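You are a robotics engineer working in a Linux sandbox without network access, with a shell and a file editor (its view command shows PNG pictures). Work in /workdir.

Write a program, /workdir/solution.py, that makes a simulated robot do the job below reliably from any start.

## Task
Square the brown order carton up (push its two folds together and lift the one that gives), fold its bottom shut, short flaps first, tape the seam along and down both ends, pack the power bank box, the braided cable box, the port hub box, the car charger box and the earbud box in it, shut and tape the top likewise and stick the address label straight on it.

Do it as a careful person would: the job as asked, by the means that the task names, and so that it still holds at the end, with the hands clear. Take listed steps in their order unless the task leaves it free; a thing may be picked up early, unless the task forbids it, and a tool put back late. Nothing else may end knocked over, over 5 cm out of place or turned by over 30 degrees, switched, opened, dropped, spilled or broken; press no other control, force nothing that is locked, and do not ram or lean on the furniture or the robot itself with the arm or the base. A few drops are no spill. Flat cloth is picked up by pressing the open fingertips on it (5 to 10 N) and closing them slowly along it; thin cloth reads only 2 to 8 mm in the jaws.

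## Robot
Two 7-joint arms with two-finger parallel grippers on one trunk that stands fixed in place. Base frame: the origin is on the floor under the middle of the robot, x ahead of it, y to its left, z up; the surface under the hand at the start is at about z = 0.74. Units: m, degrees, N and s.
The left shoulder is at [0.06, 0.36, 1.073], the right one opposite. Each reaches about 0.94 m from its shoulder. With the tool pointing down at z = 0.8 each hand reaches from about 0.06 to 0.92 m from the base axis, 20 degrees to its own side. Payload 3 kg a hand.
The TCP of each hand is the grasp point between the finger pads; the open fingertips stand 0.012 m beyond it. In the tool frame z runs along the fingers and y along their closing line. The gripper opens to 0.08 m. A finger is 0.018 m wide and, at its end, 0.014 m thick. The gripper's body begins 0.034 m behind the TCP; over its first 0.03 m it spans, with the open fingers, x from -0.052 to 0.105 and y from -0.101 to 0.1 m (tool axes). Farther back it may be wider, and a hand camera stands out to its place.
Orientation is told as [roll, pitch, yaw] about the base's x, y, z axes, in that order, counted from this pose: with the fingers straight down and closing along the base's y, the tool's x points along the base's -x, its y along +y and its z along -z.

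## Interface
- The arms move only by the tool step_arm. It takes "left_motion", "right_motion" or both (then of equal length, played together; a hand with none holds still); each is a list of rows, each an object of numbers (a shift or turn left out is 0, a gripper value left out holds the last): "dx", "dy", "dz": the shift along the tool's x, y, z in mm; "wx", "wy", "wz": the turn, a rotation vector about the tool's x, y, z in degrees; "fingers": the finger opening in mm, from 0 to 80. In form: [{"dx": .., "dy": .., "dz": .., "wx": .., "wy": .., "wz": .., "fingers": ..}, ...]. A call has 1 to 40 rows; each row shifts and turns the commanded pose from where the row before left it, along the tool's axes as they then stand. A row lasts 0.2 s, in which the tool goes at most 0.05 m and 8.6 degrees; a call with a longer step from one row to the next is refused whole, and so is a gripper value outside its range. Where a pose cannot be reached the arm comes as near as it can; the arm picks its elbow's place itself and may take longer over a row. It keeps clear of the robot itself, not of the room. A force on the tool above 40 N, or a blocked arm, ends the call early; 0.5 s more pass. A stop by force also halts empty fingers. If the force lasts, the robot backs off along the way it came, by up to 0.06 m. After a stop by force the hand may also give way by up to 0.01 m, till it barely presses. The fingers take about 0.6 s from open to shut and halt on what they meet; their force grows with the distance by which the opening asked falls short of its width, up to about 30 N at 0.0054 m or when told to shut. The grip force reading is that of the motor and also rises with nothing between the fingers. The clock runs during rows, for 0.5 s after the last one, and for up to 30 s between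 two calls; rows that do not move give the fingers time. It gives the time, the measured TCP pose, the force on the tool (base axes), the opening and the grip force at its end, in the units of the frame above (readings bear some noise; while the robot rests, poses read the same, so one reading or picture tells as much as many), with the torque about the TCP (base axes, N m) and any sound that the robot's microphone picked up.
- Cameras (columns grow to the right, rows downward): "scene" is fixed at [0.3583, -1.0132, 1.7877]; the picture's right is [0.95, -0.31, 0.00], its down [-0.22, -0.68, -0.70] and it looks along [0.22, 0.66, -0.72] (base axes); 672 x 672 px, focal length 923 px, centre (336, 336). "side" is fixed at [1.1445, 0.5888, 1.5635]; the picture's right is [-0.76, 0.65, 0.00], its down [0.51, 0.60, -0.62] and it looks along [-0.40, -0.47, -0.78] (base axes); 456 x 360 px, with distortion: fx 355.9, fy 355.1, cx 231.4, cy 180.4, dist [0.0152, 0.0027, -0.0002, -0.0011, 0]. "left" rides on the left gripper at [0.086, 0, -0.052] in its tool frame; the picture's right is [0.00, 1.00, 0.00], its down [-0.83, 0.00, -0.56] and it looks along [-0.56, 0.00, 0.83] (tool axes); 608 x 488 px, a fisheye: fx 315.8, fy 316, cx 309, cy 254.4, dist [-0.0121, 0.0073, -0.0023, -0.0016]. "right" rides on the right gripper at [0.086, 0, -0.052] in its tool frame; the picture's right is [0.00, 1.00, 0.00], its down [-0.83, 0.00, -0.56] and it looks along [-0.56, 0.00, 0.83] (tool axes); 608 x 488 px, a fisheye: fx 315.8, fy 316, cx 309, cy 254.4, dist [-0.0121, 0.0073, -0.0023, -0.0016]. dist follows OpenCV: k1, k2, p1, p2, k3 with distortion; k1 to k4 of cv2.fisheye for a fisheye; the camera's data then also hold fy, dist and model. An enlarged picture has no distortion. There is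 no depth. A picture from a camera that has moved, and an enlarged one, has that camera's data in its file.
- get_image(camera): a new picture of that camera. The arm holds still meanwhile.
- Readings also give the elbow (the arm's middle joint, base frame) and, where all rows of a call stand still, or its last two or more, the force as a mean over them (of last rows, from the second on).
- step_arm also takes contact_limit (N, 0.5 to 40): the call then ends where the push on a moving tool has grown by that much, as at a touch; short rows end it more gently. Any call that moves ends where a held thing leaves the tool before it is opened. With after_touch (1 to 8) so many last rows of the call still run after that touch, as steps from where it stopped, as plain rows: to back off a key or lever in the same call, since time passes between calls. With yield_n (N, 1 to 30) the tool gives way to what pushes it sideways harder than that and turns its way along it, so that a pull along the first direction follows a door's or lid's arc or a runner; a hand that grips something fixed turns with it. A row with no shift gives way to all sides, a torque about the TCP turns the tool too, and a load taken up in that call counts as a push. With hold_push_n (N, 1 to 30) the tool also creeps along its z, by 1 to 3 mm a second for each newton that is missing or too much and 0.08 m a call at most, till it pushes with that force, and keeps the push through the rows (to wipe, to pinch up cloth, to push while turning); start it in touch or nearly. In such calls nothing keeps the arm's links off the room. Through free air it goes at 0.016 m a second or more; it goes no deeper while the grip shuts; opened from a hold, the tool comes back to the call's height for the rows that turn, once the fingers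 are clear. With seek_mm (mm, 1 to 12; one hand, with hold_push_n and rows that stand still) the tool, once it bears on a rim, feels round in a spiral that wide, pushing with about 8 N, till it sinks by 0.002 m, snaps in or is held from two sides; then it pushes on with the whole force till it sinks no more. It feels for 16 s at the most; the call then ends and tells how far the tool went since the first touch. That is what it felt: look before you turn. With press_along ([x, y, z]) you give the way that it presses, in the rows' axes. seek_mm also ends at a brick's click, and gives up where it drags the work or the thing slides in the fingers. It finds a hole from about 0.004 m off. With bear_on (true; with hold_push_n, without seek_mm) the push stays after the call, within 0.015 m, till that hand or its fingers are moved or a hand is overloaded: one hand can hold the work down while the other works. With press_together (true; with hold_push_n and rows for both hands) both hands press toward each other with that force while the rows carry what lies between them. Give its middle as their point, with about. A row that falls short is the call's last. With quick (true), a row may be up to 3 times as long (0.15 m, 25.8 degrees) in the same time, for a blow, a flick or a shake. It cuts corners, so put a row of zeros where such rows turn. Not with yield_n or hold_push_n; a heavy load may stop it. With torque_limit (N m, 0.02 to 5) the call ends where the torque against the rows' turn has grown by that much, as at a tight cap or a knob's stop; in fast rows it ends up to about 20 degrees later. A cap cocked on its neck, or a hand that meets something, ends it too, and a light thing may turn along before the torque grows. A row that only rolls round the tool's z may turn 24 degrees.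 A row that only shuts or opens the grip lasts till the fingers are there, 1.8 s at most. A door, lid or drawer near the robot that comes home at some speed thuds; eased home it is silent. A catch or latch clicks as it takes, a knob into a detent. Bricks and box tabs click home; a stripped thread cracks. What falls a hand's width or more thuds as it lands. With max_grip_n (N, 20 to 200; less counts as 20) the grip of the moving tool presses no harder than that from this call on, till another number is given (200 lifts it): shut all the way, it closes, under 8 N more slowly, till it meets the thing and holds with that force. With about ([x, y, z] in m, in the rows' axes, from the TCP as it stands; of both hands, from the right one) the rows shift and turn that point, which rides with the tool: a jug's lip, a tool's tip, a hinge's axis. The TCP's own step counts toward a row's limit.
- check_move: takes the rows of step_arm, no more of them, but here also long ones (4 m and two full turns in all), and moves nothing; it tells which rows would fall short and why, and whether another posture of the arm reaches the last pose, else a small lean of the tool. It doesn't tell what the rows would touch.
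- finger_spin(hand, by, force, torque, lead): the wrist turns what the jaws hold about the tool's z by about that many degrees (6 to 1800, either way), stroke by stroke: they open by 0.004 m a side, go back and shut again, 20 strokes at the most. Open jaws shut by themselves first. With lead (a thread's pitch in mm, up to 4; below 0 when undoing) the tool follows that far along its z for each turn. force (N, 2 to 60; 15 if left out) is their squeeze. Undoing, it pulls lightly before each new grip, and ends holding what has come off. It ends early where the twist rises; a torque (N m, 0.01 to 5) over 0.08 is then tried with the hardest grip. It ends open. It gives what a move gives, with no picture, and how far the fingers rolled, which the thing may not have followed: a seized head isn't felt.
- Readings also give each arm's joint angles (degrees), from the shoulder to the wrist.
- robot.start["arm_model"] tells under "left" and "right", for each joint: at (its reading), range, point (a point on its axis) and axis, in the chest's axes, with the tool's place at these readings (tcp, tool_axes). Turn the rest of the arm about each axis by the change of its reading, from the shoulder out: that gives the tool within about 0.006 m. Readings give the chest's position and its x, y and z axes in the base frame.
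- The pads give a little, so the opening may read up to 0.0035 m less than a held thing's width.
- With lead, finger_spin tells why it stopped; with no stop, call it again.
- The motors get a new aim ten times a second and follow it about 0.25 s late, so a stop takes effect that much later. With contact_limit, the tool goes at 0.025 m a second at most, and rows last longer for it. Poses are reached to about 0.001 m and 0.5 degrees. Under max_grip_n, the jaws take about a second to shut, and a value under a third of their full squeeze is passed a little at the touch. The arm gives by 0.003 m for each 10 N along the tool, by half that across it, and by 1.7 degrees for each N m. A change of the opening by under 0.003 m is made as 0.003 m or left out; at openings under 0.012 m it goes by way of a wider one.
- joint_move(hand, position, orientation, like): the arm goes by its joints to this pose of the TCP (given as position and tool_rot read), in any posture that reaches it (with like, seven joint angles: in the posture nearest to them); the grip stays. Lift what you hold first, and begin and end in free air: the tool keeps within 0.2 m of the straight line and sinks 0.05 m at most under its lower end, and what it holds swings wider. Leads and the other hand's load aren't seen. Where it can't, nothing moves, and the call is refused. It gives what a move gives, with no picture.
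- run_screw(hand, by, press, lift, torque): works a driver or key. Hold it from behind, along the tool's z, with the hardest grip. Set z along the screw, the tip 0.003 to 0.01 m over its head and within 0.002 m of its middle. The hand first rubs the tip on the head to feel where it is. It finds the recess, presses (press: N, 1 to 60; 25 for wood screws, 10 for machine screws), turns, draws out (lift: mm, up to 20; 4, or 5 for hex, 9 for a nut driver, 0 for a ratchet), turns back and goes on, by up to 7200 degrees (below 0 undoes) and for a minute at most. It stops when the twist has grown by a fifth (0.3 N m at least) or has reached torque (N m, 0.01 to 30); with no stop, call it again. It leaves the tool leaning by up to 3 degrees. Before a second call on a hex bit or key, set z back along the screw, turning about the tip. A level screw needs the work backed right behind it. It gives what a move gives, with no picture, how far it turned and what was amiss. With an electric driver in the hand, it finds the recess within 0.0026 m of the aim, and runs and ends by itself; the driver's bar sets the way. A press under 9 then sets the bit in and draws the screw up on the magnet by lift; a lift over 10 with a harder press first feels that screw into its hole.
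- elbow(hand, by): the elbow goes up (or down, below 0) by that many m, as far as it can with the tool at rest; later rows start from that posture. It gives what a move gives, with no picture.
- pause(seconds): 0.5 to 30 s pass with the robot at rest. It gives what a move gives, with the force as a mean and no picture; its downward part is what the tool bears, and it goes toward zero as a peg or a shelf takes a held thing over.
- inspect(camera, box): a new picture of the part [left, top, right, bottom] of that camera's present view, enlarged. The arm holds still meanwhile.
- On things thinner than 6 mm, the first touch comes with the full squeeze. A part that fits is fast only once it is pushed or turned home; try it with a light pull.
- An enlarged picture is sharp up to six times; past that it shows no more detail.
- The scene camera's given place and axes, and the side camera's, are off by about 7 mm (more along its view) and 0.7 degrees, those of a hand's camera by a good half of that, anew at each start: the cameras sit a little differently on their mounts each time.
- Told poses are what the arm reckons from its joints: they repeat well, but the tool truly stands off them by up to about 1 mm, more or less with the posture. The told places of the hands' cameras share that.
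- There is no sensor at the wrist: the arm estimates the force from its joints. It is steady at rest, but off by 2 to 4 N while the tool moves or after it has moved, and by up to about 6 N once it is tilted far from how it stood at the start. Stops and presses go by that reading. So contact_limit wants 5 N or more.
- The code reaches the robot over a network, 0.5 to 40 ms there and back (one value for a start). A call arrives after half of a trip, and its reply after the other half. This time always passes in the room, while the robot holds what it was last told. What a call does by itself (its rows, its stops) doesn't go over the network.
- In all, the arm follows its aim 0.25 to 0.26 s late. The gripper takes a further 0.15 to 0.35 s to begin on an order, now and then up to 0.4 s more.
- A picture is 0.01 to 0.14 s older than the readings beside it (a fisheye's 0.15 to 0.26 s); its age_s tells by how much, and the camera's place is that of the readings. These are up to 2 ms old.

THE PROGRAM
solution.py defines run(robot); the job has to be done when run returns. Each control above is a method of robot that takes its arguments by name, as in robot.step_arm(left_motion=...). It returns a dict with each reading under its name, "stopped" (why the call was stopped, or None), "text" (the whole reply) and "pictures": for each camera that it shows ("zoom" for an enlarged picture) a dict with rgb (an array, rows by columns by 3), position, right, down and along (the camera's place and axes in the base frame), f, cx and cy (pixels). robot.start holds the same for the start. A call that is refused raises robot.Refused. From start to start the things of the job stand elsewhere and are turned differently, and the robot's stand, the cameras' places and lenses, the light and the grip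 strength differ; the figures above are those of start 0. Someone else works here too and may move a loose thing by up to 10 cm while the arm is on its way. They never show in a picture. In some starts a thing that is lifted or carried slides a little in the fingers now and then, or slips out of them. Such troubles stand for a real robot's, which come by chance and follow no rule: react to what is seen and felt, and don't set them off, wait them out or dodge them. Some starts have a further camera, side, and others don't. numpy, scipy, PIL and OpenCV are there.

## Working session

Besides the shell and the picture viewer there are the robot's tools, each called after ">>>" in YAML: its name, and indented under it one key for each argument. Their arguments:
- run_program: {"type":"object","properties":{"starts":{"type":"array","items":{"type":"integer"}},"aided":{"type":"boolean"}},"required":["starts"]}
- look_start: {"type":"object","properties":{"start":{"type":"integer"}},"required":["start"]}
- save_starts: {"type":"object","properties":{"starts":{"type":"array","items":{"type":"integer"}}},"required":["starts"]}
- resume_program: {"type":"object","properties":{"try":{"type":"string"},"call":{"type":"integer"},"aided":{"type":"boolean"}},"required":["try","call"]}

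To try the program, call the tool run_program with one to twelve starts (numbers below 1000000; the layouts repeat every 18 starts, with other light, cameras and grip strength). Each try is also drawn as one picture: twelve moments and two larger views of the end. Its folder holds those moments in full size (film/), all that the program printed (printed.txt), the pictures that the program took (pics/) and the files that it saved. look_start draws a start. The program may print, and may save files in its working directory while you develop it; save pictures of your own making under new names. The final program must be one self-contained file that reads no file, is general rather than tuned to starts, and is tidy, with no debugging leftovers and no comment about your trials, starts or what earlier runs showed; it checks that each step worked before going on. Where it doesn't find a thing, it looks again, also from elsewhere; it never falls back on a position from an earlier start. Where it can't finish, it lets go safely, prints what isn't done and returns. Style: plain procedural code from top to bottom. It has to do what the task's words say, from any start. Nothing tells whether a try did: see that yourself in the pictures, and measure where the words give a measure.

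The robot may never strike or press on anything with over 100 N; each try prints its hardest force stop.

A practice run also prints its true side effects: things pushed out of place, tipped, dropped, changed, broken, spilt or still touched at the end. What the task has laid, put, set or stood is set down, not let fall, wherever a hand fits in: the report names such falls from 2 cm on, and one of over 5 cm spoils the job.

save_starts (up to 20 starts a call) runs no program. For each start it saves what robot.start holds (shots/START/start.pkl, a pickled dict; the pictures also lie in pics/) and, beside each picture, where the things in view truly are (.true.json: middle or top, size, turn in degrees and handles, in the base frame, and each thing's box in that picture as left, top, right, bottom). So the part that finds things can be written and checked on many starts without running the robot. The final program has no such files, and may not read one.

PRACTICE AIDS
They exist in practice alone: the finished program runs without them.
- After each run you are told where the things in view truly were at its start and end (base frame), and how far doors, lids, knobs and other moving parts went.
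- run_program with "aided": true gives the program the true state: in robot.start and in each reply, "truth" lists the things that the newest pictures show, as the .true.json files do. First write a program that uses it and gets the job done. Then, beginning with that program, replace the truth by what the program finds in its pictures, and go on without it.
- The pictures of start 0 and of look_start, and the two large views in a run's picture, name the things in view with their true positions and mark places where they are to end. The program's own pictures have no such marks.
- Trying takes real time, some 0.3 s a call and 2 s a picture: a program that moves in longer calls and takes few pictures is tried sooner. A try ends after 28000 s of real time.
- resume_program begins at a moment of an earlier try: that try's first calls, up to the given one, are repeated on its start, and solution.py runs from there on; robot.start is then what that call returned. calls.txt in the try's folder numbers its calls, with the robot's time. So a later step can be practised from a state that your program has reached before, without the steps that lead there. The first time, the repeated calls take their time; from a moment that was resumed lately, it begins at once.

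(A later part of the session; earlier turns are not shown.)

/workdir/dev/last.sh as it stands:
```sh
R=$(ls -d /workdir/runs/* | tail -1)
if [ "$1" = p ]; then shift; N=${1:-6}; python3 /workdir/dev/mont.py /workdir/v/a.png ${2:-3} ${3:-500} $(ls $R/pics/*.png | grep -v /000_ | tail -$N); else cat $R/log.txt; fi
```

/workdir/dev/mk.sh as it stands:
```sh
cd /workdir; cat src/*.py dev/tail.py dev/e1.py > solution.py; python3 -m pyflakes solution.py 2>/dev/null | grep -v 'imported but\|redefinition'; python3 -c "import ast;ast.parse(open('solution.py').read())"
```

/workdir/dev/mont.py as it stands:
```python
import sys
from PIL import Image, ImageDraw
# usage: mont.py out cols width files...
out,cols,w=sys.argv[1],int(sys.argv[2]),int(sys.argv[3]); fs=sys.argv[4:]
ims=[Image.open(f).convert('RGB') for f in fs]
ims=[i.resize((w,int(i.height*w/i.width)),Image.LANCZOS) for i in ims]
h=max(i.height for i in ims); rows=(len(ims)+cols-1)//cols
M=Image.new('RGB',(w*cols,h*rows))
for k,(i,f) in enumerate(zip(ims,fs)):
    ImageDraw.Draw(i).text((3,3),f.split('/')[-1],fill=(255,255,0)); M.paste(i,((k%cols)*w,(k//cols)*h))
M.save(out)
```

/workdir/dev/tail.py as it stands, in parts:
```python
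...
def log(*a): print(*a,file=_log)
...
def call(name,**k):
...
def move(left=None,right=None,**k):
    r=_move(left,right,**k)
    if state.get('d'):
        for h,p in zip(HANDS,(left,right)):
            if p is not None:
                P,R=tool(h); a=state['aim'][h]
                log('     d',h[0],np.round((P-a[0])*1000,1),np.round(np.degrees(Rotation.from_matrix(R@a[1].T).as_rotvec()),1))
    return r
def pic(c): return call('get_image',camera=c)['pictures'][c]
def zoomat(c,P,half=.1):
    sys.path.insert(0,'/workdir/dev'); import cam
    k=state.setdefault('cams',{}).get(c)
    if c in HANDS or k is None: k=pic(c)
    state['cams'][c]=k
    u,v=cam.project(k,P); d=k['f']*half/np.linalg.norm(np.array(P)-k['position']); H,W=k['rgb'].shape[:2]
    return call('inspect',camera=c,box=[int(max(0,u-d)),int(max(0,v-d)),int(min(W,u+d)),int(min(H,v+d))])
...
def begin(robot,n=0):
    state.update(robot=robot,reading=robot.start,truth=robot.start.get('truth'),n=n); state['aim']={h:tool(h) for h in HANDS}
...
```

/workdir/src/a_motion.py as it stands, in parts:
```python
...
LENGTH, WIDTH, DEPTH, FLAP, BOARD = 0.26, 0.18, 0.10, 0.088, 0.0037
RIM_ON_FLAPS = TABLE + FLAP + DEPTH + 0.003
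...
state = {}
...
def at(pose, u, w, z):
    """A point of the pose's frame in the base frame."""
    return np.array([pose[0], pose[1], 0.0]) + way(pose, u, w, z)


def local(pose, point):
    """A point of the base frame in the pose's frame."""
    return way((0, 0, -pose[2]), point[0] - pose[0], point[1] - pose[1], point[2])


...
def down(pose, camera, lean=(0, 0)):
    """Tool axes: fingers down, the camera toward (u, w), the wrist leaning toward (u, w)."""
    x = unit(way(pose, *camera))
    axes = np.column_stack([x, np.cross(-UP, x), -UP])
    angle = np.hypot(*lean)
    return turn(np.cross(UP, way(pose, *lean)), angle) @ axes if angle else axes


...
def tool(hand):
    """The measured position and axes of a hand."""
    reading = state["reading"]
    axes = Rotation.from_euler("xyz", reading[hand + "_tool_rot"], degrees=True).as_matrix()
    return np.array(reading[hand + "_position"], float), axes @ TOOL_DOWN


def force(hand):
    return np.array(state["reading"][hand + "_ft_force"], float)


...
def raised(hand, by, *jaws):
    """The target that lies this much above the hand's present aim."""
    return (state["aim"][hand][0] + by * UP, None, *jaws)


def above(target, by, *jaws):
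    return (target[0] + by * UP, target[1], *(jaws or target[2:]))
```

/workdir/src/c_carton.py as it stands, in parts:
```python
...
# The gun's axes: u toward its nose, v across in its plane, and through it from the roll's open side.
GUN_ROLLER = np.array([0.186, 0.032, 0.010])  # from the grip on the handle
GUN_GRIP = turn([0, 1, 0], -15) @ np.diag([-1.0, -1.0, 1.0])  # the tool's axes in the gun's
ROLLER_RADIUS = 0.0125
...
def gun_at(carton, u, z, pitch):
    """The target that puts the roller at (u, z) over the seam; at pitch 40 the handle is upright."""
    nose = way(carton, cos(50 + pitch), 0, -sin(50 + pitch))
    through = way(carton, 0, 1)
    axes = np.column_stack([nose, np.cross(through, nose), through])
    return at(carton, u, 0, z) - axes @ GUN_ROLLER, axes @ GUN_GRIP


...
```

```bash
cd /workdir; sh dev/last.sh; sh dev/last.sh p 6 3 500
```

```text
     roller [0.1642 0.0012 0.8822] F [-0.4 -0.9 -5. ] M [ 0.03  0.29 -0.12]
#54 main:460 t181 L(1,3,11)w79 R(-0,-1,-5)w22 bB=89 fB=89 lB=90 lW=88 rB=90 I=[0.668, -0.033, 0.926] y-30.0
     d r [-0.4  0.4  0.3] [-0.1  0.2 -0.3]
     roller [ 0.1632 -0.0001  0.8794] F [ 0.5 -1.2 -4.7] M [0.06 0.34 0.03]
#55 main:462 t183 L(1,3,11)w79 R(-0,-0,-4)w22 bB=89 fB=89 lB=90 lW=88 rB=90 I=[0.668, -0.033, 0.926] y-30.0
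     d r [0.  0.4 0.1] [-0.2  0.  -0.3]
     roller [0.1521 0.0003 0.879 ] F [-0.2 -0.3 -3.9] M [ 0.1   0.16 -0.2 ]
#56 main:462 t184 L(2,3,11)w79 R(2,-3,-3)w22 bB=89 fB=89 lB=90 lW=88 rB=90 I=[0.668, -0.033, 0.926] y-30.0
     d r [ 1.  -0.1  0.9] [-0.4 -0.6 -0.3]
     roller [0.151  0.0007 0.8788] F [ 2.8 -1.8 -3.4] M [ 0.01 -0.3  -0.29]
#57 main:462 t184 L(1,3,11)w79 R(2,-2,-4)w22 bB=89 fB=89 lB=90 lW=88 rB=90 I=[0.668, -0.033, 0.926] y-30.0
     d r [ 1.7 -0.1  1.1] [-0.6 -0.7 -0.2]
     roller [0.1482 0.0007 0.8787] F [ 2.8 -1.3 -4.4] M [-0.05 -0.4  -0.26]
#58 main:462 t185 L(1,3,11)w79 R(1,-2,-4)w23 bB=89 fB=89 lB=90 lW=88 rB=90 I=[0.668, -0.033, 0.926] y-30.0
     d r [ 1.1 -0.4  1.3] [-0.5 -0.9 -0.3]
     roller [0.1442 0.0006 0.8788] F [ 2.2 -1.6 -4.5] M [ 0.1  -0.45 -0.38]
#59 main:462 t186 L(1,3,11)w79 R(3,-3,-4)w23 bB=89 fB=89 lB=90 lW=88 rB=90 I=[0.668, -0.033, 0.926] y-30.0
     d r [ 1.9 -0.6  1.2] [-0.5 -0.8 -0.2]
     roller [0.1408 0.0006 0.8787] F [ 4.4 -1.4 -4.5] M [ 0.11 -0.55 -0.19]
#62 main:464 t187 L(0,4,11)w79 R(2,-4,-6)w23 bB=89 fB=89 lB=90 lW=88 rB=90 I=[0.668, -0.033, 0.926] y-30.0 ['heard: rip']
     d r [ 0.9 -0.1  0.6] [-0.6 -0.7 -0.3]
     roller [0.1394 0.0003 0.9042] F [ 3.7 -3.  -5.9] M [ 0.15 -0.48 -0.23]
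#63 main:465 t189 L(0,3,11)w79 R(1,-2,-5)w23 bB=89 fB=89 lB=90 lW=88 rB=90 I=[0.668, -0.033, 0.926] y-30.0
     d r [1.6 0.1 0.4] [-0.5 -0.6 -0.2]
     roller [0.1395 0.0007 0.9302] F [ 2.3 -1.4 -5.2] M [ 0.14 -0.29 -0.47]
#64 main:466 t190 L(-0,4,11)w79 R(2,-4,-4)w23 bB=89 fB=89 lB=90 lW=88 rB=90 I=[0.668, -0.033, 0.926] y-30.0 ['heard: rip']
     d r [ 1.6 -0.7  0.7] [-0.4 -0.5 -0.5]
     roller [0.1378 0.0007 0.9378] F [ 3.9 -1.8 -3.7] M [ 0.05 -0.31 -0.34]
#65 main:467 t191 L(-1,4,12)w79 R(1,-4,-3)w23 bB=89 fB=89 lB=90 lW=88 rB=90 I=[0.668, -0.033, 0.926] y-30.0
     d r [ 1.8 -0.8  1.4] [-0.5 -0.6 -0.3]
     roller [0.1342 0.0003 0.9415] F [ 2.9 -2.6 -3.2] M [-0.11 -0.45 -0.4 ]
#66 main:468 t192 L(-0,3,10)w79 R(2,-4,-2)w24 bB=89 fB=89 lB=90 lW=88 rB=90 I=[0.668, -0.033, 0.926] y-30.0
     d r [ 2.3 -0.8  0.8] [-0.8 -0.9 -0.5]
     roller [0.1281 0.0001 0.9406] F [ 4.3 -2.5 -2.3] M [-0.02 -0.59 -0.2 ]
#67 main:469 t195 L(-2,5,12)w79 R(4,-3,-4)w30 bB=89 fB=89 lB=90 lW=88 rB=90 I=[0.667, -0.032, 0.927] y-30.0
     d r [ 2.8 -1.   1.7] [-1.  -1.2 -0.2]
     roller [ 0.0779 -0.0002  0.9404] F [ 4.9 -0.4 -3.6] M [-0.03 -0.83 -0.38]
```

View /workdir/v/a.png

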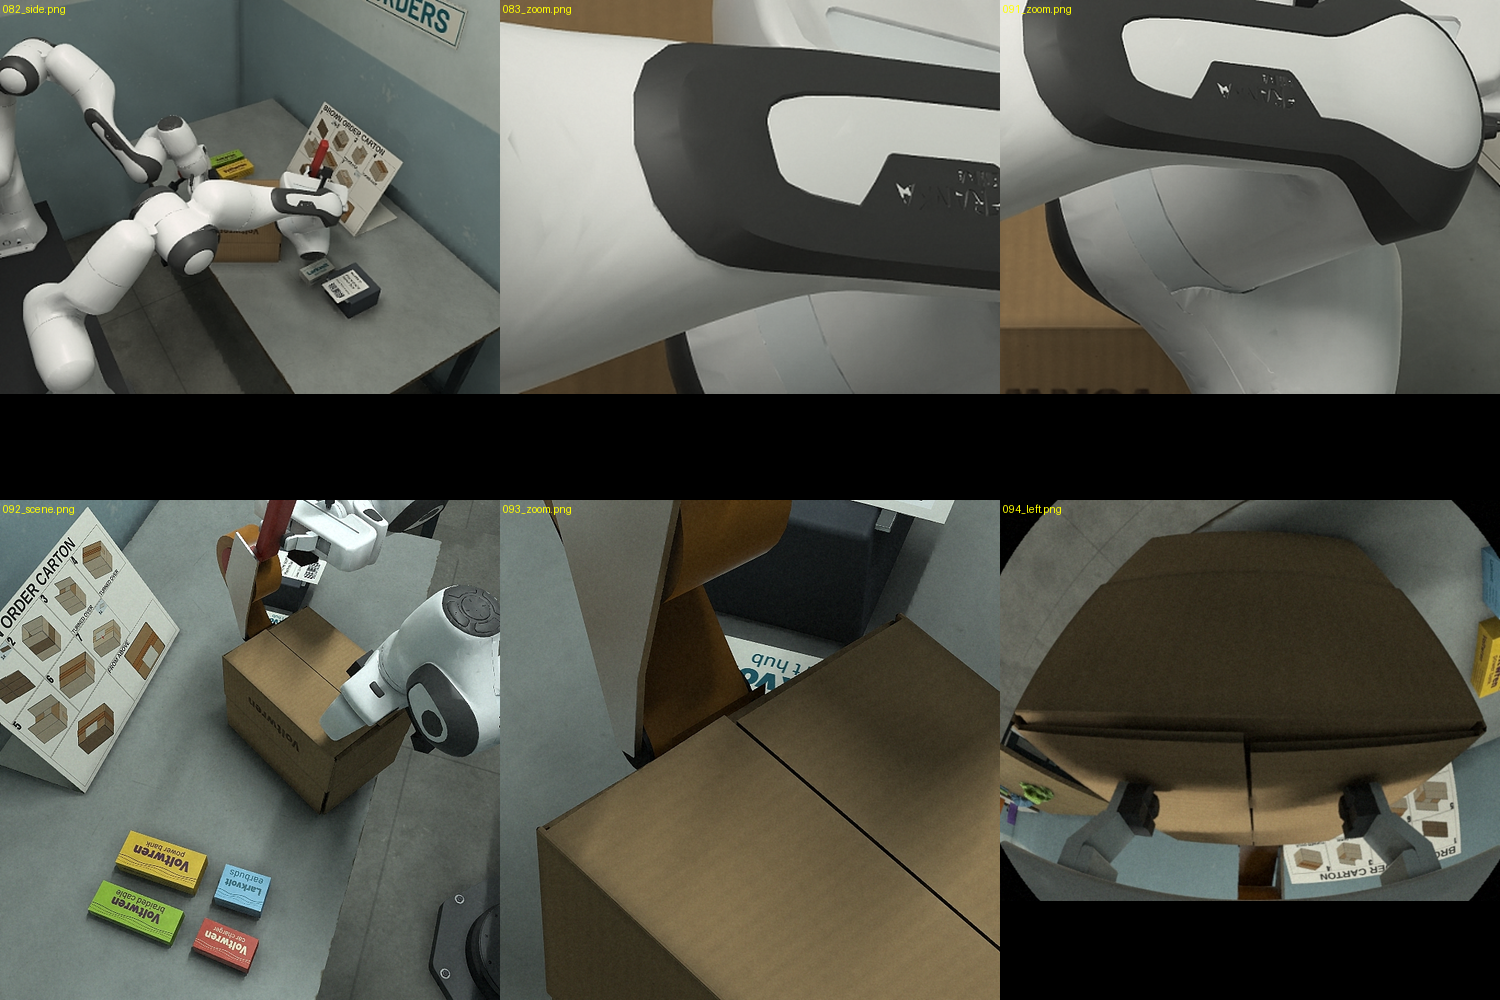

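```bash
cd /workdir; sed -i 's/^GUN_ROLLER = np.array(\[0.186, 0.032, 0.010\])/GUN_ROLLER = np.array([0.184, 0.037, 0.010])/' src/c_carton.py
cat > dev/e1.py <<'E'
def fr(c):
    r=state['reading']; p,R=tool('right'); Rg=R@GUN_GRIP.T; o=np.array([*c[:2],0])
    log(f"     roller {local(c,p+Rg@GUN_ROLLER)} F {np.round(local(c,force('right')+o),1)} M {np.round(local(c,np.array(r['right_moment'])+o),2)}")
def main(robot):
    begin(robot,53); state['q']=0; state['d']=0; rim=RIM_ON_FLAPS
    c=carton=np.array([.668,-.033,-30]); top, end = rim + 0.004, LENGTH / 2 + 0.004; R=ROLLER_RADIUS
    def g(*pts,**k):
        move(right=[gun_at(c,*p) for p in pts],**{'step':.006,'angle':3,**k}); fr(c)
    g((end+.03,top-.056,58))
    g((end+R-.008,top-.056,58))
    g((end+R-.008,top,58),(end+R-.010,top+R+.001,56))
    g((end-.006,top+R,52),(end-.012,top+R-.003,48))
    g((.07,top+R-.004,45),step=.008)
    pic('left'); zoomat('scene',at(c,.1,0,top),.1)
    anchor = at(carton, -0.03, 0.082, top + 0.013), down(carton, (0, 1), (0, 35)), 80
    move(left=[raised("left", 0.03), (at(carton, -0.09, 0.1, top + 0.07), down(carton, (-1, 1), (-15, 20))), above(anchor, 0.03)], step=0.02)
    move(left=anchor, step=0.006)
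    g((-.04,top+R-.004,42),step=.008)
    g((-.11,top+R-.004,25),(-end+.003,top+R-.004,15),step=.008)
    zoomat('scene',at(c,0,0,top),.2)
    g((-end-.004,top+R-.005,0),(-end-R+.004,top+.002,-15),angle=4)
    g((-end-R+.007,top-.01,-25),angle=4)
    g((-end-R+.007,top-.06,-25))
    zoomat('scene',at(c,-.1,0,top-.03),.15); zoomat('side',at(c,-.1,0,top-.03),.15); pic('right')
E
sh dev/mk.sh
```

```text
(no output)
```

>>> resume_program:
  try: "048_start11"
  call: 53
  aided: true

```text
start 11: the program ran to its end; ended at 214 s after 20 calls; force stops 0; side effects: order carton back bottom is still touched; order gun is still touched; picture: runs/051_start11/film.png
truly, at the start (base frame, m): brown order carton middle [0.73, 0.09, 0.742], turned -90.0 degrees; power bank box middle [0.825, 0.285, 0.758], turned 1.0 degrees; brown order carton inside top [0.685, 0.09, 0.833], turned -90.0 degrees; braided cable box middle [0.83, 0.372, 0.753], turned -1.0 degrees; port hub box middle [0.81, -0.28, 0.754], turned 1.0 degrees; car charger box middle [0.68, 0.372, 0.758], turned -2.0 degrees; earbud box middle [0.685, 0.285, 0.759], turned 2.0 degrees; address label middle [0.815, -0.405, 0.815], turned -90.0 degrees; brown order carton left bottom flap middle [0.638, 0.13, 0.749], turned to 0.0 degrees (shut 90.0, open 0.0); brown order carton back bottom flap middle [0.634, -0.09, 0.752], turned to 0.0 degrees (shut 90.0, open 0.0); brown order carton right bottom flap middle [0.638, -0.13, 0.745], turned to -0.0 degrees (shut 90.0, open 0.0); brown order carton front bottom flap middle [0.634, 0.09, 0.742], turned to 0.0 degrees (shut 90.0, open 0.0); brown order carton back wall middle [0.73, -0.09, 0.752], turned to 178.0 degrees (shut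 90.0, open 0.0); brown order carton left wall middle [0.73, 0.13, 0.749], turned to 2.0 degrees (shut 90.0, open 0.0); brown order carton back top flap middle [0.826, -0.09, 0.752], turned to 0.0 degrees (shut 90.0, open 0.0); red tape gun middle [0.646, -0.416, 0.769], turned 92.0 degrees
truly, at the end (base frame, m): brown order carton middle [0.64, -0.116, 0.881], turned -26.0 degrees; power bank box middle [0.825, 0.285, 0.758], turned 1.0 degrees; brown order carton inside top [0.68, -0.033, 0.926], turned -26.0 degrees; braided cable box middle [0.83, 0.372, 0.753], turned -1.0 degrees; port hub box middle [0.81, -0.28, 0.754], turned 1.0 degrees; car charger box middle [0.68, 0.372, 0.758], turned -2.0 degrees; earbud box middle [0.685, 0.285, 0.759], turned 2.0 degrees; address label middle [0.815, -0.405, 0.815], turned -90.0 degrees; brown order carton back bottom flap middle [0.705, 0.006, 0.932], turned to 90.2 degrees (shut 90.0, open 0.0); red tape gun middle [0.45, 0.101, 1.008], turned -26.0 degrees; brown order carton back wall middle [0.725, 0.047, 0.881], turned to 91.7 degrees (shut 90.0, open 0.0); brown order carton left bottom flap middle [0.604, 0.003, 0.928], turned to 89.9 degrees (shut 90.0, open 0.0); brown order carton front bottom flap middle [0.66, -0.075, 0.932], turned to 90.1 degrees (shut 90.0, open 0.0); brown order carton left wall middle [0.564, 0.024, 0.881], turned to 88.4 degrees (shut 90.0, open 0.0); brown order carton right bottom flap middle [0.76, -0.071, 0.928], turned to 89.9 degrees (shut 90.0, open 0.0); brown order carton back top flap middle [0.725, 0.047, 0.785], turned to -0.1 degrees (shut 90.0, open 0.0)
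truly, parts that move: brown order carton left bottom flap turns from 90 (shut) to 0 (open) degrees: 0 at the start, 0 to 90 on the way, 89.9 at the end; brown order carton back bottom flap turns from 90 (shut) to 0 (open) degrees: 0 at the start, 0 to 90.2 on the way, 90.2 at the end; brown order carton right bottom flap turns from 90 (shut) to 0 (open) degrees: -0 at the start, -0 to 90 on the way, 89.9 at the end; brown order carton front bottom flap turns from 90 (shut) to 0 (open) degrees: 0 at the start, 0 to 90.3 on the way, 90.1 at the end; brown order carton back wall turns from 90 (shut) to 0 (open) degrees: 178 at the start, 91.6 to 178 on the way, 91.7 at the end; brown order carton left wall turns from 90 (shut) to 0 (open) degrees: 2 at the start, 2 to 88.4 on the way, 88.4 at the end; brown order carton back top flap turns from 90 (shut) to 0 (open) degrees: 0 at the start, -0.1 to 1 on the way, -0.1 at the end; brown order carton left top flap turns from 90 (shut) to 0 (open) degrees: 0 at the start, 0 to 0 on the way, 0 at the end
```

```bash
cd /workdir; sh dev/last.sh; sh dev/last.sh p 8 4 450
```

```text
#54 g:460 t182 L(1,3,11)w79 R(-1,-1,-4)w22 bB=89 fB=89 lB=90 lW=88 rB=90 I=[0.668, -0.033, 0.926] y-30.0
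     roller [0.1627 0.0005 0.8808] F [-0.4 -1.5 -4.2] M [ 0.    0.34 -0.07]
#55 g:460 t184 L(0,3,11)w79 R(2,-3,-5)w22 bB=89 fB=89 lB=90 lW=88 rB=90 I=[0.668, -0.033, 0.926] y-30.0
     roller [0.143  0.0002 0.8793] F [ 2.9 -1.7 -5.4] M [ 0.16 -0.42 -0.45]
#56 g:460 t188 L(1,2,10)w79 R(-2,-2,-5)w22 bB=89 fB=89 lB=90 lW=88 rB=90 I=[0.668, -0.033, 0.926] y-30.0
     roller [0.136  0.0005 0.95  ] F [-0.2 -2.9 -5.2] M [ 0.14  0.29 -0.1 ]
#57 g:460 t190 L(2,1,9)w79 R(-1,-3,2)w22 bB=90 fB=90 lB=90 lW=88 rB=90 I=[0.668, -0.033, 0.926] y-30.0 ['heard: rip']
     roller [0.1196 0.0006 0.9484] F [ 0.2 -3.   2. ] M [ 0.11  0.7  -0.16]
#58 g:460 t192 L(3,1,8)w79 R(-2,-2,2)w22 bB=90 fB=90 lB=90 lW=88 rB=90 I=[0.668, -0.033, 0.926] y-30.0 ['heard: rip']
     roller [0.0681 0.0008 0.9478] F [-0.3 -2.5  1.6] M [ 0.33  0.75 -0.18]
#62 main:468 t195 L(1,2,-0)w80 bB=90 bT=1 fB=90 lB=90 lW=88 rB=90 I=[0.668, -0.033, 0.926] y-30.0
#63 main:469 t197 L(-4,6,13)w79 bB=90 bT=1 fB=90 lB=90 lW=88 rB=90 I=[0.668, -0.033, 0.926] y-30.0
#64 g:460 t200 L(-3,6,12)w79 R(-2,-1,0)w22 bB=90 bT=1 fB=90 lB=90 lW=88 rB=90 I=[0.668, -0.033, 0.926] y-30.0 ['heard: rip, rip, rip']
     roller [-0.0431  0.0014  0.9475] F [-1.1 -1.8  0.1] M [ 0.23  0.57 -0.26]
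#65 g:460 t205 L(-3,5,12)w79 R(-2,-4,-3)w22 bB=90 bT=1 fB=90 lB=90 lW=88 rB=90 I=[0.668, -0.033, 0.926] y-30.0 ['heard: rip, rip, rip']
     roller [-0.1337 -0.0004  0.9455] F [ 0.3 -3.9 -3.2] M [-0.03  0.45 -0.1 ]
#67 g:460 t210 L(-3,5,12)w79 R(-2,-1,-4)w22 bB=90 bT=1 fB=90 lB=90 lW=88 rB=90 I=[0.668, -0.033, 0.926] y-30.0
     roller [-0.1436  0.0005  0.94  ] F [-1.1 -2.1 -4.1] M [ 0.    0.64 -0.21]
#68 g:460 t212 L(-2,5,12)w79 R(-6,2,5)w22 bB=90 bT=1 fB=90 lB=90 lW=88 rB=90 I=[0.668, -0.033, 0.926] y-30.0
     roller [-0.1414  0.003   0.9346] F [-6.4 -1.3  4.6] M [-0.05  0.02 -0.12]
#69 g:460 t214 L(4,1,11)w79 R(-14,4,9)w28 bB=90 fB=90 lB=90 lW=88 rB=90 I=[0.68, -0.033, 0.926] y-26.0
     roller [-0.1425  0.0045  0.8893] F [-13.6  -3.6   8.6] M [-0.09 -0.79 -0.31]
```

View /workdir/v/a.png

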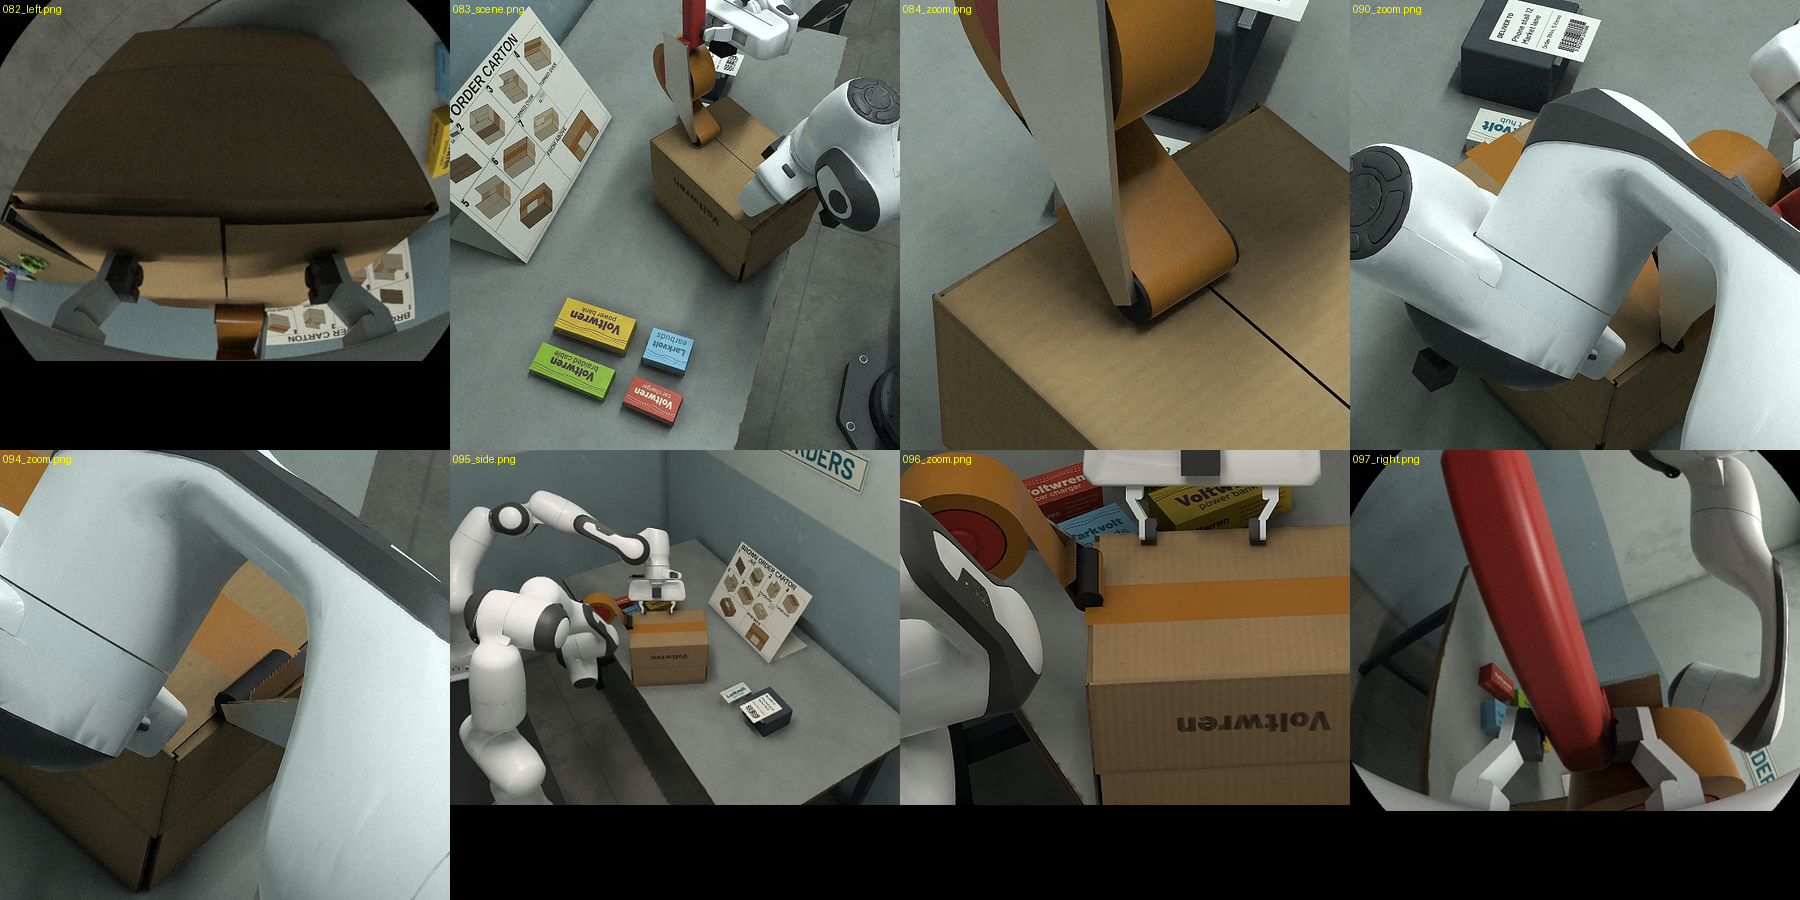

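```bash
cd /workdir; sed -i 's/^GUN_ROLLER = np.array(\[0.184, 0.037, 0.010\])/GUN_ROLLER = np.array([0.185, 0.037, 0.018])/' src/c_carton.py
cat > dev/e1.py <<'E'
def fr(c):
    r=state['reading']; p,R=tool('right'); Rg=R@GUN_GRIP.T; o=np.array([*c[:2],0])
    log(f"     roller {local(c,p+Rg@GUN_ROLLER)} F {np.round(local(c,force('right')+o),1)} M {np.round(local(c,np.array(r['right_moment'])+o),2)}")
def main(robot):
    begin(robot,53); state['q']=0; state['d']=0; rim=RIM_ON_FLAPS
    c=carton=np.array([.668,-.033,-30]); top, end = rim + 0.004, LENGTH / 2 + 0.004; R=ROLLER_RADIUS
    def g(*pts,**k):
        move(right=[gun_at(c,*p) for p in pts],**{'step':.006,'angle':3,**k}); fr(c); return 'rip' in state['reading']['text']
    for over,dwell in((.005,0),(.005,3),(.008,0),(.008,3),(.012,0),(.012,3),(.016,0),(.016,3)):
        log('---',over,dwell)
        g((end+.025,top-.056,58),step=.02)
        g((end+R-over,top-.056,58))
        if dwell: call('pause',seconds=dwell)
        if g((end+R-over,top-.01,58)): break
        g((end+.025,top-.01,58),step=.02)
    g((end+R-over,top,58),(end+R-.010,top+R+.001,56))
    g((end-.006,top+R,52),(end-.012,top+R-.003,48))
    g((.07,top+R-.004,45),step=.008)
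    pic('left'); zoomat('scene',at(c,.1,0,top),.1)
    anchor = at(carton, -0.03, 0.082, top + 0.013), down(carton, (0, 1), (0, 35)), 80
    move(left=[raised("left", 0.03), (at(carton, -0.09, 0.1, top + 0.07), down(carton, (-1, 1), (-15, 20))), above(anchor, 0.03)], step=0.02)
    move(left=anchor, step=0.006)
    g((-.04,top+R-.004,42),step=.008)
    g((-.11,top+R-.005,25),(-end+.003,top+R-.005,20),step=.008)
    g((-end-R-.004,top+.008,10),(-end-R-.005,top-.002,-25),angle=4)
    g((-end-R+.002,top-.005,-25),angle=4)
    g((-end-R+.008,top-.008,-25),angle=4)
    g((-end-R+.008,top-.06,-25))
    zoomat('scene',at(c,-.1,0,top-.03),.15); zoomat('side',at(c,-.1,0,top-.03),.15); pic('right')
E
sh dev/mk.sh
```

```text
(no output)
```

>>> resume_program:
  try: "048_start11"
  call: 53
  aided: true

```text
start 11: the program ran to its end; ended at 215 s after 21 calls; force stops 0; side effects: order carton back bottom is still touched; order gun is still touched; picture: runs/052_start11/film.png
truly, at the start (base frame, m): brown order carton middle [0.73, 0.09, 0.742], turned -90.0 degrees; power bank box middle [0.825, 0.285, 0.758], turned 1.0 degrees; brown order carton inside top [0.685, 0.09, 0.833], turned -90.0 degrees; braided cable box middle [0.83, 0.372, 0.753], turned -1.0 degrees; port hub box middle [0.81, -0.28, 0.754], turned 1.0 degrees; car charger box middle [0.68, 0.372, 0.758], turned -2.0 degrees; earbud box middle [0.685, 0.285, 0.759], turned 2.0 degrees; address label middle [0.815, -0.405, 0.815], turned -90.0 degrees; brown order carton left bottom flap middle [0.638, 0.13, 0.749], turned to 0.0 degrees (shut 90.0, open 0.0); brown order carton back bottom flap middle [0.634, -0.09, 0.752], turned to 0.0 degrees (shut 90.0,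 open 0.0); brown order carton right bottom flap middle [0.638, -0.13, 0.745], turned to -0.0 degrees (shut 90.0, open 0.0); brown order carton front bottom flap middle [0.634, 0.09, 0.742], turned to 0.0 degrees (shut 90.0, open 0.0); brown order carton back wall middle [0.73, -0.09, 0.752], turned to 178.0 degrees (shut 90.0, open 0.0); brown order carton left wall middle [0.73, 0.13, 0.749], turned to 2.0 degrees (shut 90.0, open 0.0); brown order carton back top flap middle [0.826, -0.09, 0.752], turned to 0.0 degrees (shut 90.0, open 0.0); red tape gun middle [0.646, -0.416, 0.769], turned 92.0 degrees
truly, at the end (base frame, m): brown order carton middle [0.625, -0.114, 0.881], turned -30.0 degrees; power bank box middle [0.825, 0.285, 0.758], turned 1.0 degrees; brown order carton inside top [0.671, -0.034, 0.926], turned -30.0 degrees; braided cable box middle [0.83, 0.372, 0.753], turned -1.0 degrees; port hub box middle [0.81, -0.28, 0.754], turned 1.0 degrees; car charger box middle [0.68, 0.372, 0.758], turned -2.0 degrees; earbud box middle [0.685, 0.285, 0.759], turned 2.0 degrees; address label middle [0.815, -0.405, 0.815], turned -90.0 degrees; brown order carton back bottom flap middle [0.698, 0.004, 0.933], turned to 89.5 degrees (shut 90.0, open 0.0); brown order carton back wall middle [0.721, 0.043, 0.881], turned to 91.7 degrees (shut 90.0, open 0.0); red tape gun middle [0.459, 0.086, 0.981], turned -27.0 degrees; brown order carton left bottom flap middle [0.597, 0.006, 0.928], turned to 89.7 degrees (shut 90.0, open 0.0); brown order carton front bottom flap middle [0.648, -0.074, 0.932], turned to 89.9 degrees (shut 90.0, open 0.0); brown order carton left wall middle [0.558, 0.03, 0.881], turned to 88.4 degrees (shut 90.0, open 0.0); brown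 order carton right bottom flap middle [0.748, -0.077, 0.928], turned to 89.7 degrees (shut 90.0, open 0.0); brown order carton back top flap middle [0.72, 0.042, 0.785], turned to 1.2 degrees (shut 90.0, open 0.0)
truly, parts that move: brown order carton left bottom flap turns from 90 (shut) to 0 (open) degrees: 0 at the start, 0 to 89.8 on the way, 89.7 at the end; brown order carton back bottom flap turns from 90 (shut) to 0 (open) degrees: 0 at the start, 0 to 89.5 on the way, 89.5 at the end; brown order carton right bottom flap turns from 90 (shut) to 0 (open) degrees: -0 at the start, -0 to 89.8 on the way, 89.7 at the end; brown order carton front bottom flap turns from 90 (shut) to 0 (open) degrees: 0 at the start, 0 to 90 on the way, 89.9 at the end; brown order carton back wall turns from 90 (shut) to 0 (open) degrees: 178 at the start, 91.6 to 178 on the way, 91.7 at the end; brown order carton left wall turns from 90 (shut) to 0 (open) degrees: 2 at the start, 2 to 88.4 on the way, 88.4 at the end; brown order carton back top flap turns from 90 (shut) to 0 (open) degrees: 0 at the start, 0 to 1.2 on the way, 1.2 at the end; brown order carton left top flap turns from 90 (shut) to 0 (open) degrees: 0 at the start, 0 to 0 on the way, 0 at the end
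```

```bash
cd /workdir; sh dev/last.sh | sed 's/bB=.*I=/I=/'; sh dev/last.sh p 6 3 450
```

```text
--- 0.005 0
#54 g:460 t182 L(1,3,11)w79 R(-2,-1,-5)w22 I=[0.668, -0.033, 0.926] y-30.0
     roller [ 0.1586 -0.0006  0.8811] F [-0.7 -1.7 -4.8] M [ 0.07  0.38 -0.17]
#55 g:460 t183 L(2,3,10)w79 R(-1,-3,-5)w22 I=[0.668, -0.033, 0.926] y-30.0
     roller [0.1445 0.0003 0.8798] F [ 0.8 -2.8 -5.1] M [ 0.15 -0.1  -0.39]
#56 g:460 t186 L(1,3,11)w79 R(2,-2,-4)w22 I=[0.668, -0.033, 0.926] y-30.0
     roller [ 0.1444 -0.0001  0.9256] F [ 2.6 -1.1 -4.2] M [ 0.09 -0.19 -0.19]
#57 g:460 t187 L(2,3,10)w79 R(-2,-2,-5)w22 I=[0.668, -0.033, 0.926] y-30.0
     roller [ 0.1365 -0.0004  0.95  ] F [-0.5 -2.6 -5.4] M [ 0.19  0.27 -0.13]
#58 g:460 t189 L(2,2,9)w79 R(-3,-2,-1)w22 I=[0.668, -0.033, 0.926] y-30.0
     roller [ 0.1216 -0.0005  0.9475] F [-1.6 -3.5 -0.8] M [ 0.07  0.58 -0.32]
#59 g:460 t192 L(3,2,9)w79 R(-2,-2,2)w22 I=[0.668, -0.033, 0.926] y-30.0 ['heard: rip, rip']
     roller [ 0.0684 -0.0002  0.947 ] F [-1.  -2.7  1.5] M [ 0.18  0.63 -0.23]
#63 main:473 t195 L(-0,3,0)w80 I=[0.668, -0.033, 0.926] y-30.0
#64 main:474 t196 L(-3,4,11)w79 I=[0.668, -0.033, 0.926] y-30.0
#65 g:460 t200 L(-2,4,11)w79 R(-2,-2,2)w22 I=[0.668, -0.033, 0.926] y-30.0 ['heard: rip, rip, rip']
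     roller [-0.0415 -0.0002  0.9467] F [-0.7 -2.1  2.1] M [ 0.25  0.65 -0.23]
#66 g:460 t205 L(-3,4,11)w79 R(-2,-0,-3)w22 I=[0.668, -0.033, 0.926] y-30.0 ['heard: rip, rip, rip']
     roller [-0.1323 -0.0009  0.9455] F [-1.1 -1.1 -3. ] M [ 0.27  0.53 -0.2 ]
#67 g:460 t211 L(-2,3,11)w79 R(-2,-1,-3)w22 I=[0.668, -0.033, 0.926] y-30.0
     roller [-0.1528 -0.0016  0.9356] F [-1.  -1.5 -3.2] M [-0.09  0.57 -0.21]
#68 g:460 t212 L(1,3,11)w79 R(-6,2,-0)w22 I=[0.669, -0.034, 0.926] y-30.0 ['heard: rip']
     roller [-0.1488  0.      0.9334] F [-5.9 -0.9 -0.3] M [-0.18  0.76 -0.23]
#69 g:460 t213 L(2,2,10)w79 R(-5,2,-3)w22 I=[0.671, -0.034, 0.926] y-30.0
     roller [-0.1435 -0.0003  0.9276] F [-5.1 -0.8 -2.7] M [-0.13  1.15 -0.09]
#70 g:460 t215 L(2,1,10)w79 R(-7,2,-3)w23 I=[0.671, -0.034, 0.926] y-30.0 ['heard: rip']
     roller [-0.1437  0.0007  0.8749] F [-7.1 -1.5 -3.1] M [-0.13  1.12 -0.12]
```

View /workdir/v/a.png

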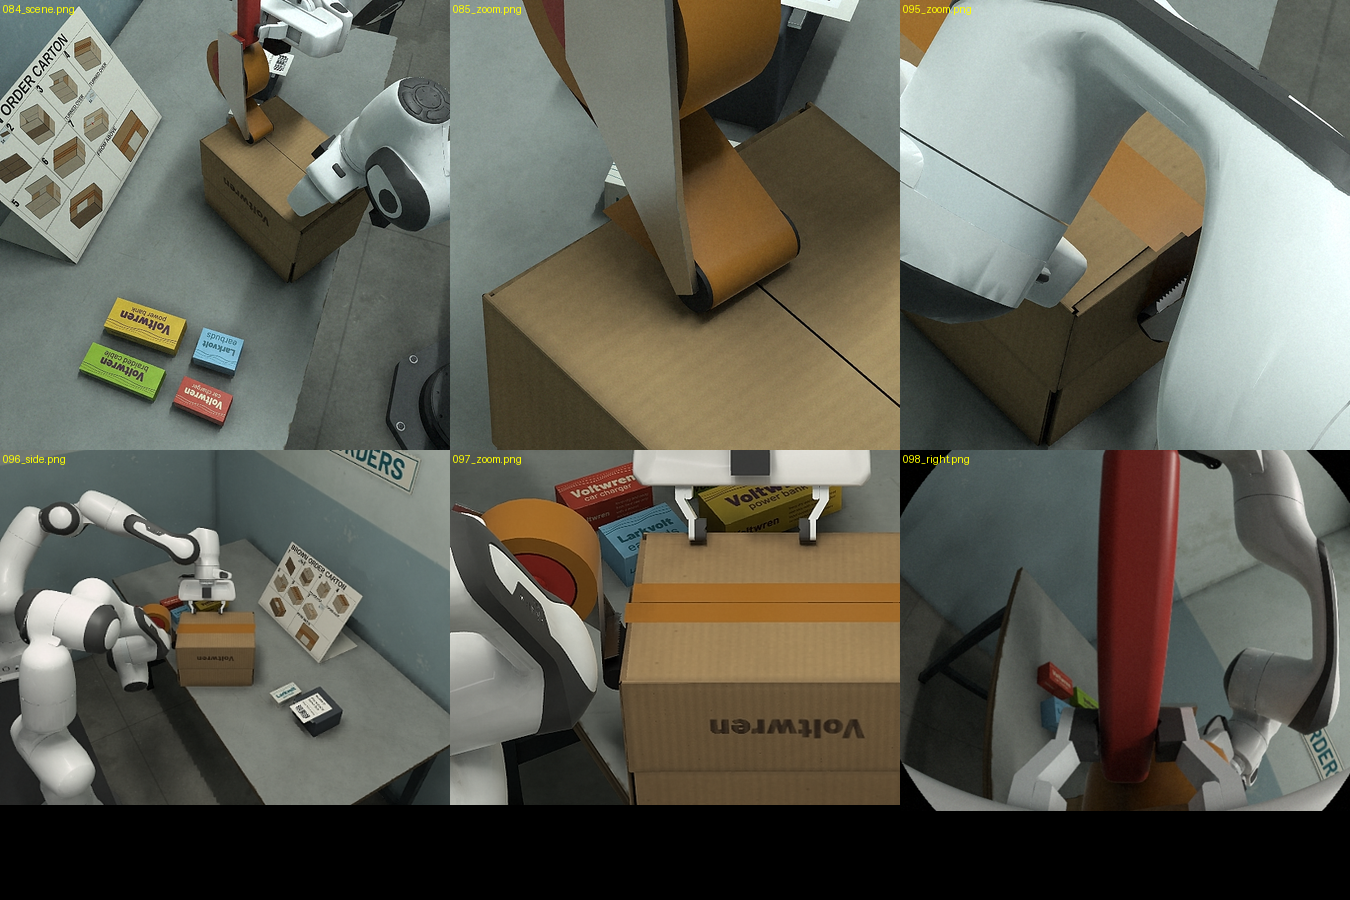

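```bash
cd /workdir; python3 - <<'E'
s=open('dev/e1.py').read()
s=s.replace("return 'rip' in state","return 'heard: rip' in state")
s=s.replace("for over,dwell in((.005,0),(.005,3),","for over,dwell in(")
s=s[:s.index("    zoomat('scene',at(c,-.1,0,top-.03),.15)")]
s+="""    for p in(-15,-5,0,5,10,15):
        g((-end-R+.006,top-.06,p))
    zoomat('scene',at(c,-.13,0,top-.05),.08); zoomat('side',at(c,-.13,0,top-.05),.08)
    g((-end-R-.01,top-.07,15),step=.003)
    g((-end-R-.03,top-.08,15),step=.003)
    zoomat('scene',at(c,-.13,0,top-.05),.08); zoomat('side',at(c,-.13,0,top-.05),.08)
"""
s=s.replace("    pic('left'); zoomat('scene',at(c,.1,0,top),.1)\n","    zoomat('scene',at(c,.1,0,top),.1)\n")
open('dev/e1.py','w').write(s)
E
sh dev/mk.sh
```

```text
(no output)
```

>>> resume_program:
  try: "048_start11"
  call: 53
  aided: true

```text
start 11: the program ran to its end; ended at 265 s after 52 calls; force stops 0; side effects: order carton back bottom is still touched; order gun is still touched; picture: runs/053_start11/film.png
truly, at the start (base frame, m): brown order carton middle [0.73, 0.09, 0.742], turned -90.0 degrees; power bank box middle [0.825, 0.285, 0.758], turned 1.0 degrees; brown order carton inside top [0.685, 0.09, 0.833], turned -90.0 degrees; braided cable box middle [0.83, 0.372, 0.753], turned -1.0 degrees; port hub box middle [0.81, -0.28, 0.754], turned 1.0 degrees; car charger box middle [0.68, 0.372, 0.758], turned -2.0 degrees; earbud box middle [0.685, 0.285, 0.759], turned 2.0 degrees; address label middle [0.815, -0.405, 0.815], turned -90.0 degrees; brown order carton left bottom flap middle [0.638, 0.13, 0.749], turned to 0.0 degrees (shut 90.0, open 0.0); brown order carton back bottom flap middle [0.634, -0.09, 0.752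], turned to 0.0 degrees (shut 90.0, open 0.0); brown order carton right bottom flap middle [0.638, -0.13, 0.745], turned to -0.0 degrees (shut 90.0, open 0.0); brown order carton front bottom flap middle [0.634, 0.09, 0.742], turned to 0.0 degrees (shut 90.0, open 0.0); brown order carton back wall middle [0.73, -0.09, 0.752], turned to 178.0 degrees (shut 90.0, open 0.0); brown order carton left wall middle [0.73, 0.13, 0.749], turned to 2.0 degrees (shut 90.0, open 0.0); brown order carton back top flap middle [0.826, -0.09, 0.752], turned to 0.0 degrees (shut 90.0, open 0.0); red tape gun middle [0.646, -0.416, 0.769], turned 92.0 degrees
truly, at the end (base frame, m): brown order carton middle [0.625, -0.113, 0.882], turned -30.0 degrees; power bank box middle [0.825, 0.285, 0.758], turned 1.0 degrees; brown order carton inside top [0.671, -0.034, 0.926], turned -30.0 degrees; braided cable box middle [0.83, 0.372, 0.753], turned -1.0 degrees; port hub box middle [0.81, -0.28, 0.754], turned 1.0 degrees; car charger box middle [0.68, 0.372, 0.758], turned -2.0 degrees; earbud box middle [0.685, 0.285, 0.759], turned 2.0 degrees; address label middle [0.815, -0.405, 0.815], turned -90.0 degrees; brown order carton back bottom flap middle [0.698, 0.004, 0.932], turned to 89.9 degrees (shut 90.0, open 0.0); brown order carton back wall middle [0.72, 0.044, 0.881], turned to 91.7 degrees (shut 90.0, open 0.0); red tape gun middle [0.503, 0.058, 1.003], turned -21.0 degrees; brown order carton left bottom flap middle [0.597, 0.007, 0.928], turned to 89.9 degrees (shut 90.0, open 0.0); brown order carton front bottom flap middle [0.648, -0.074, 0.932], turned to 90.2 degrees (shut 90.0, open 0.0); brown order carton left wall middle [0.558, 0.03, 0.881], turned to 88.3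 degrees (shut 90.0, open 0.0); brown order carton right bottom flap middle [0.748, -0.076, 0.928], turned to 89.9 degrees (shut 90.0, open 0.0); brown order carton back top flap middle [0.72, 0.043, 0.785], turned to 1.2 degrees (shut 90.0, open 0.0)
truly, parts that move: brown order carton left bottom flap turns from 90 (shut) to 0 (open) degrees: 0 at the start, 0 to 90 on the way, 89.9 at the end; brown order carton back bottom flap turns from 90 (shut) to 0 (open) degrees: 0 at the start, 0 to 90 on the way, 89.9 at the end; brown order carton right bottom flap turns from 90 (shut) to 0 (open) degrees: -0 at the start, -0 to 90 on the way, 89.9 at the end; brown order carton front bottom flap turns from 90 (shut) to 0 (open) degrees: 0 at the start, 0 to 90.3 on the way, 90.2 at the end; brown order carton back wall turns from 90 (shut) to 0 (open) degrees: 178 at the start, 91.6 to 178 on the way, 91.7 at the end; brown order carton left wall turns from 90 (shut) to 0 (open) degrees: 2 at the start, 2 to 88.4 on the way, 88.3 at the end; brown order carton back top flap turns from 90 (shut) to 0 (open) degrees: 0 at the start, 0 to 1.2 on the way, 1.2 at the end; brown order carton left top flap turns from 90 (shut) to 0 (open) degrees: 0 at the start, 0 to 0 on the way, 0 at the end
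```

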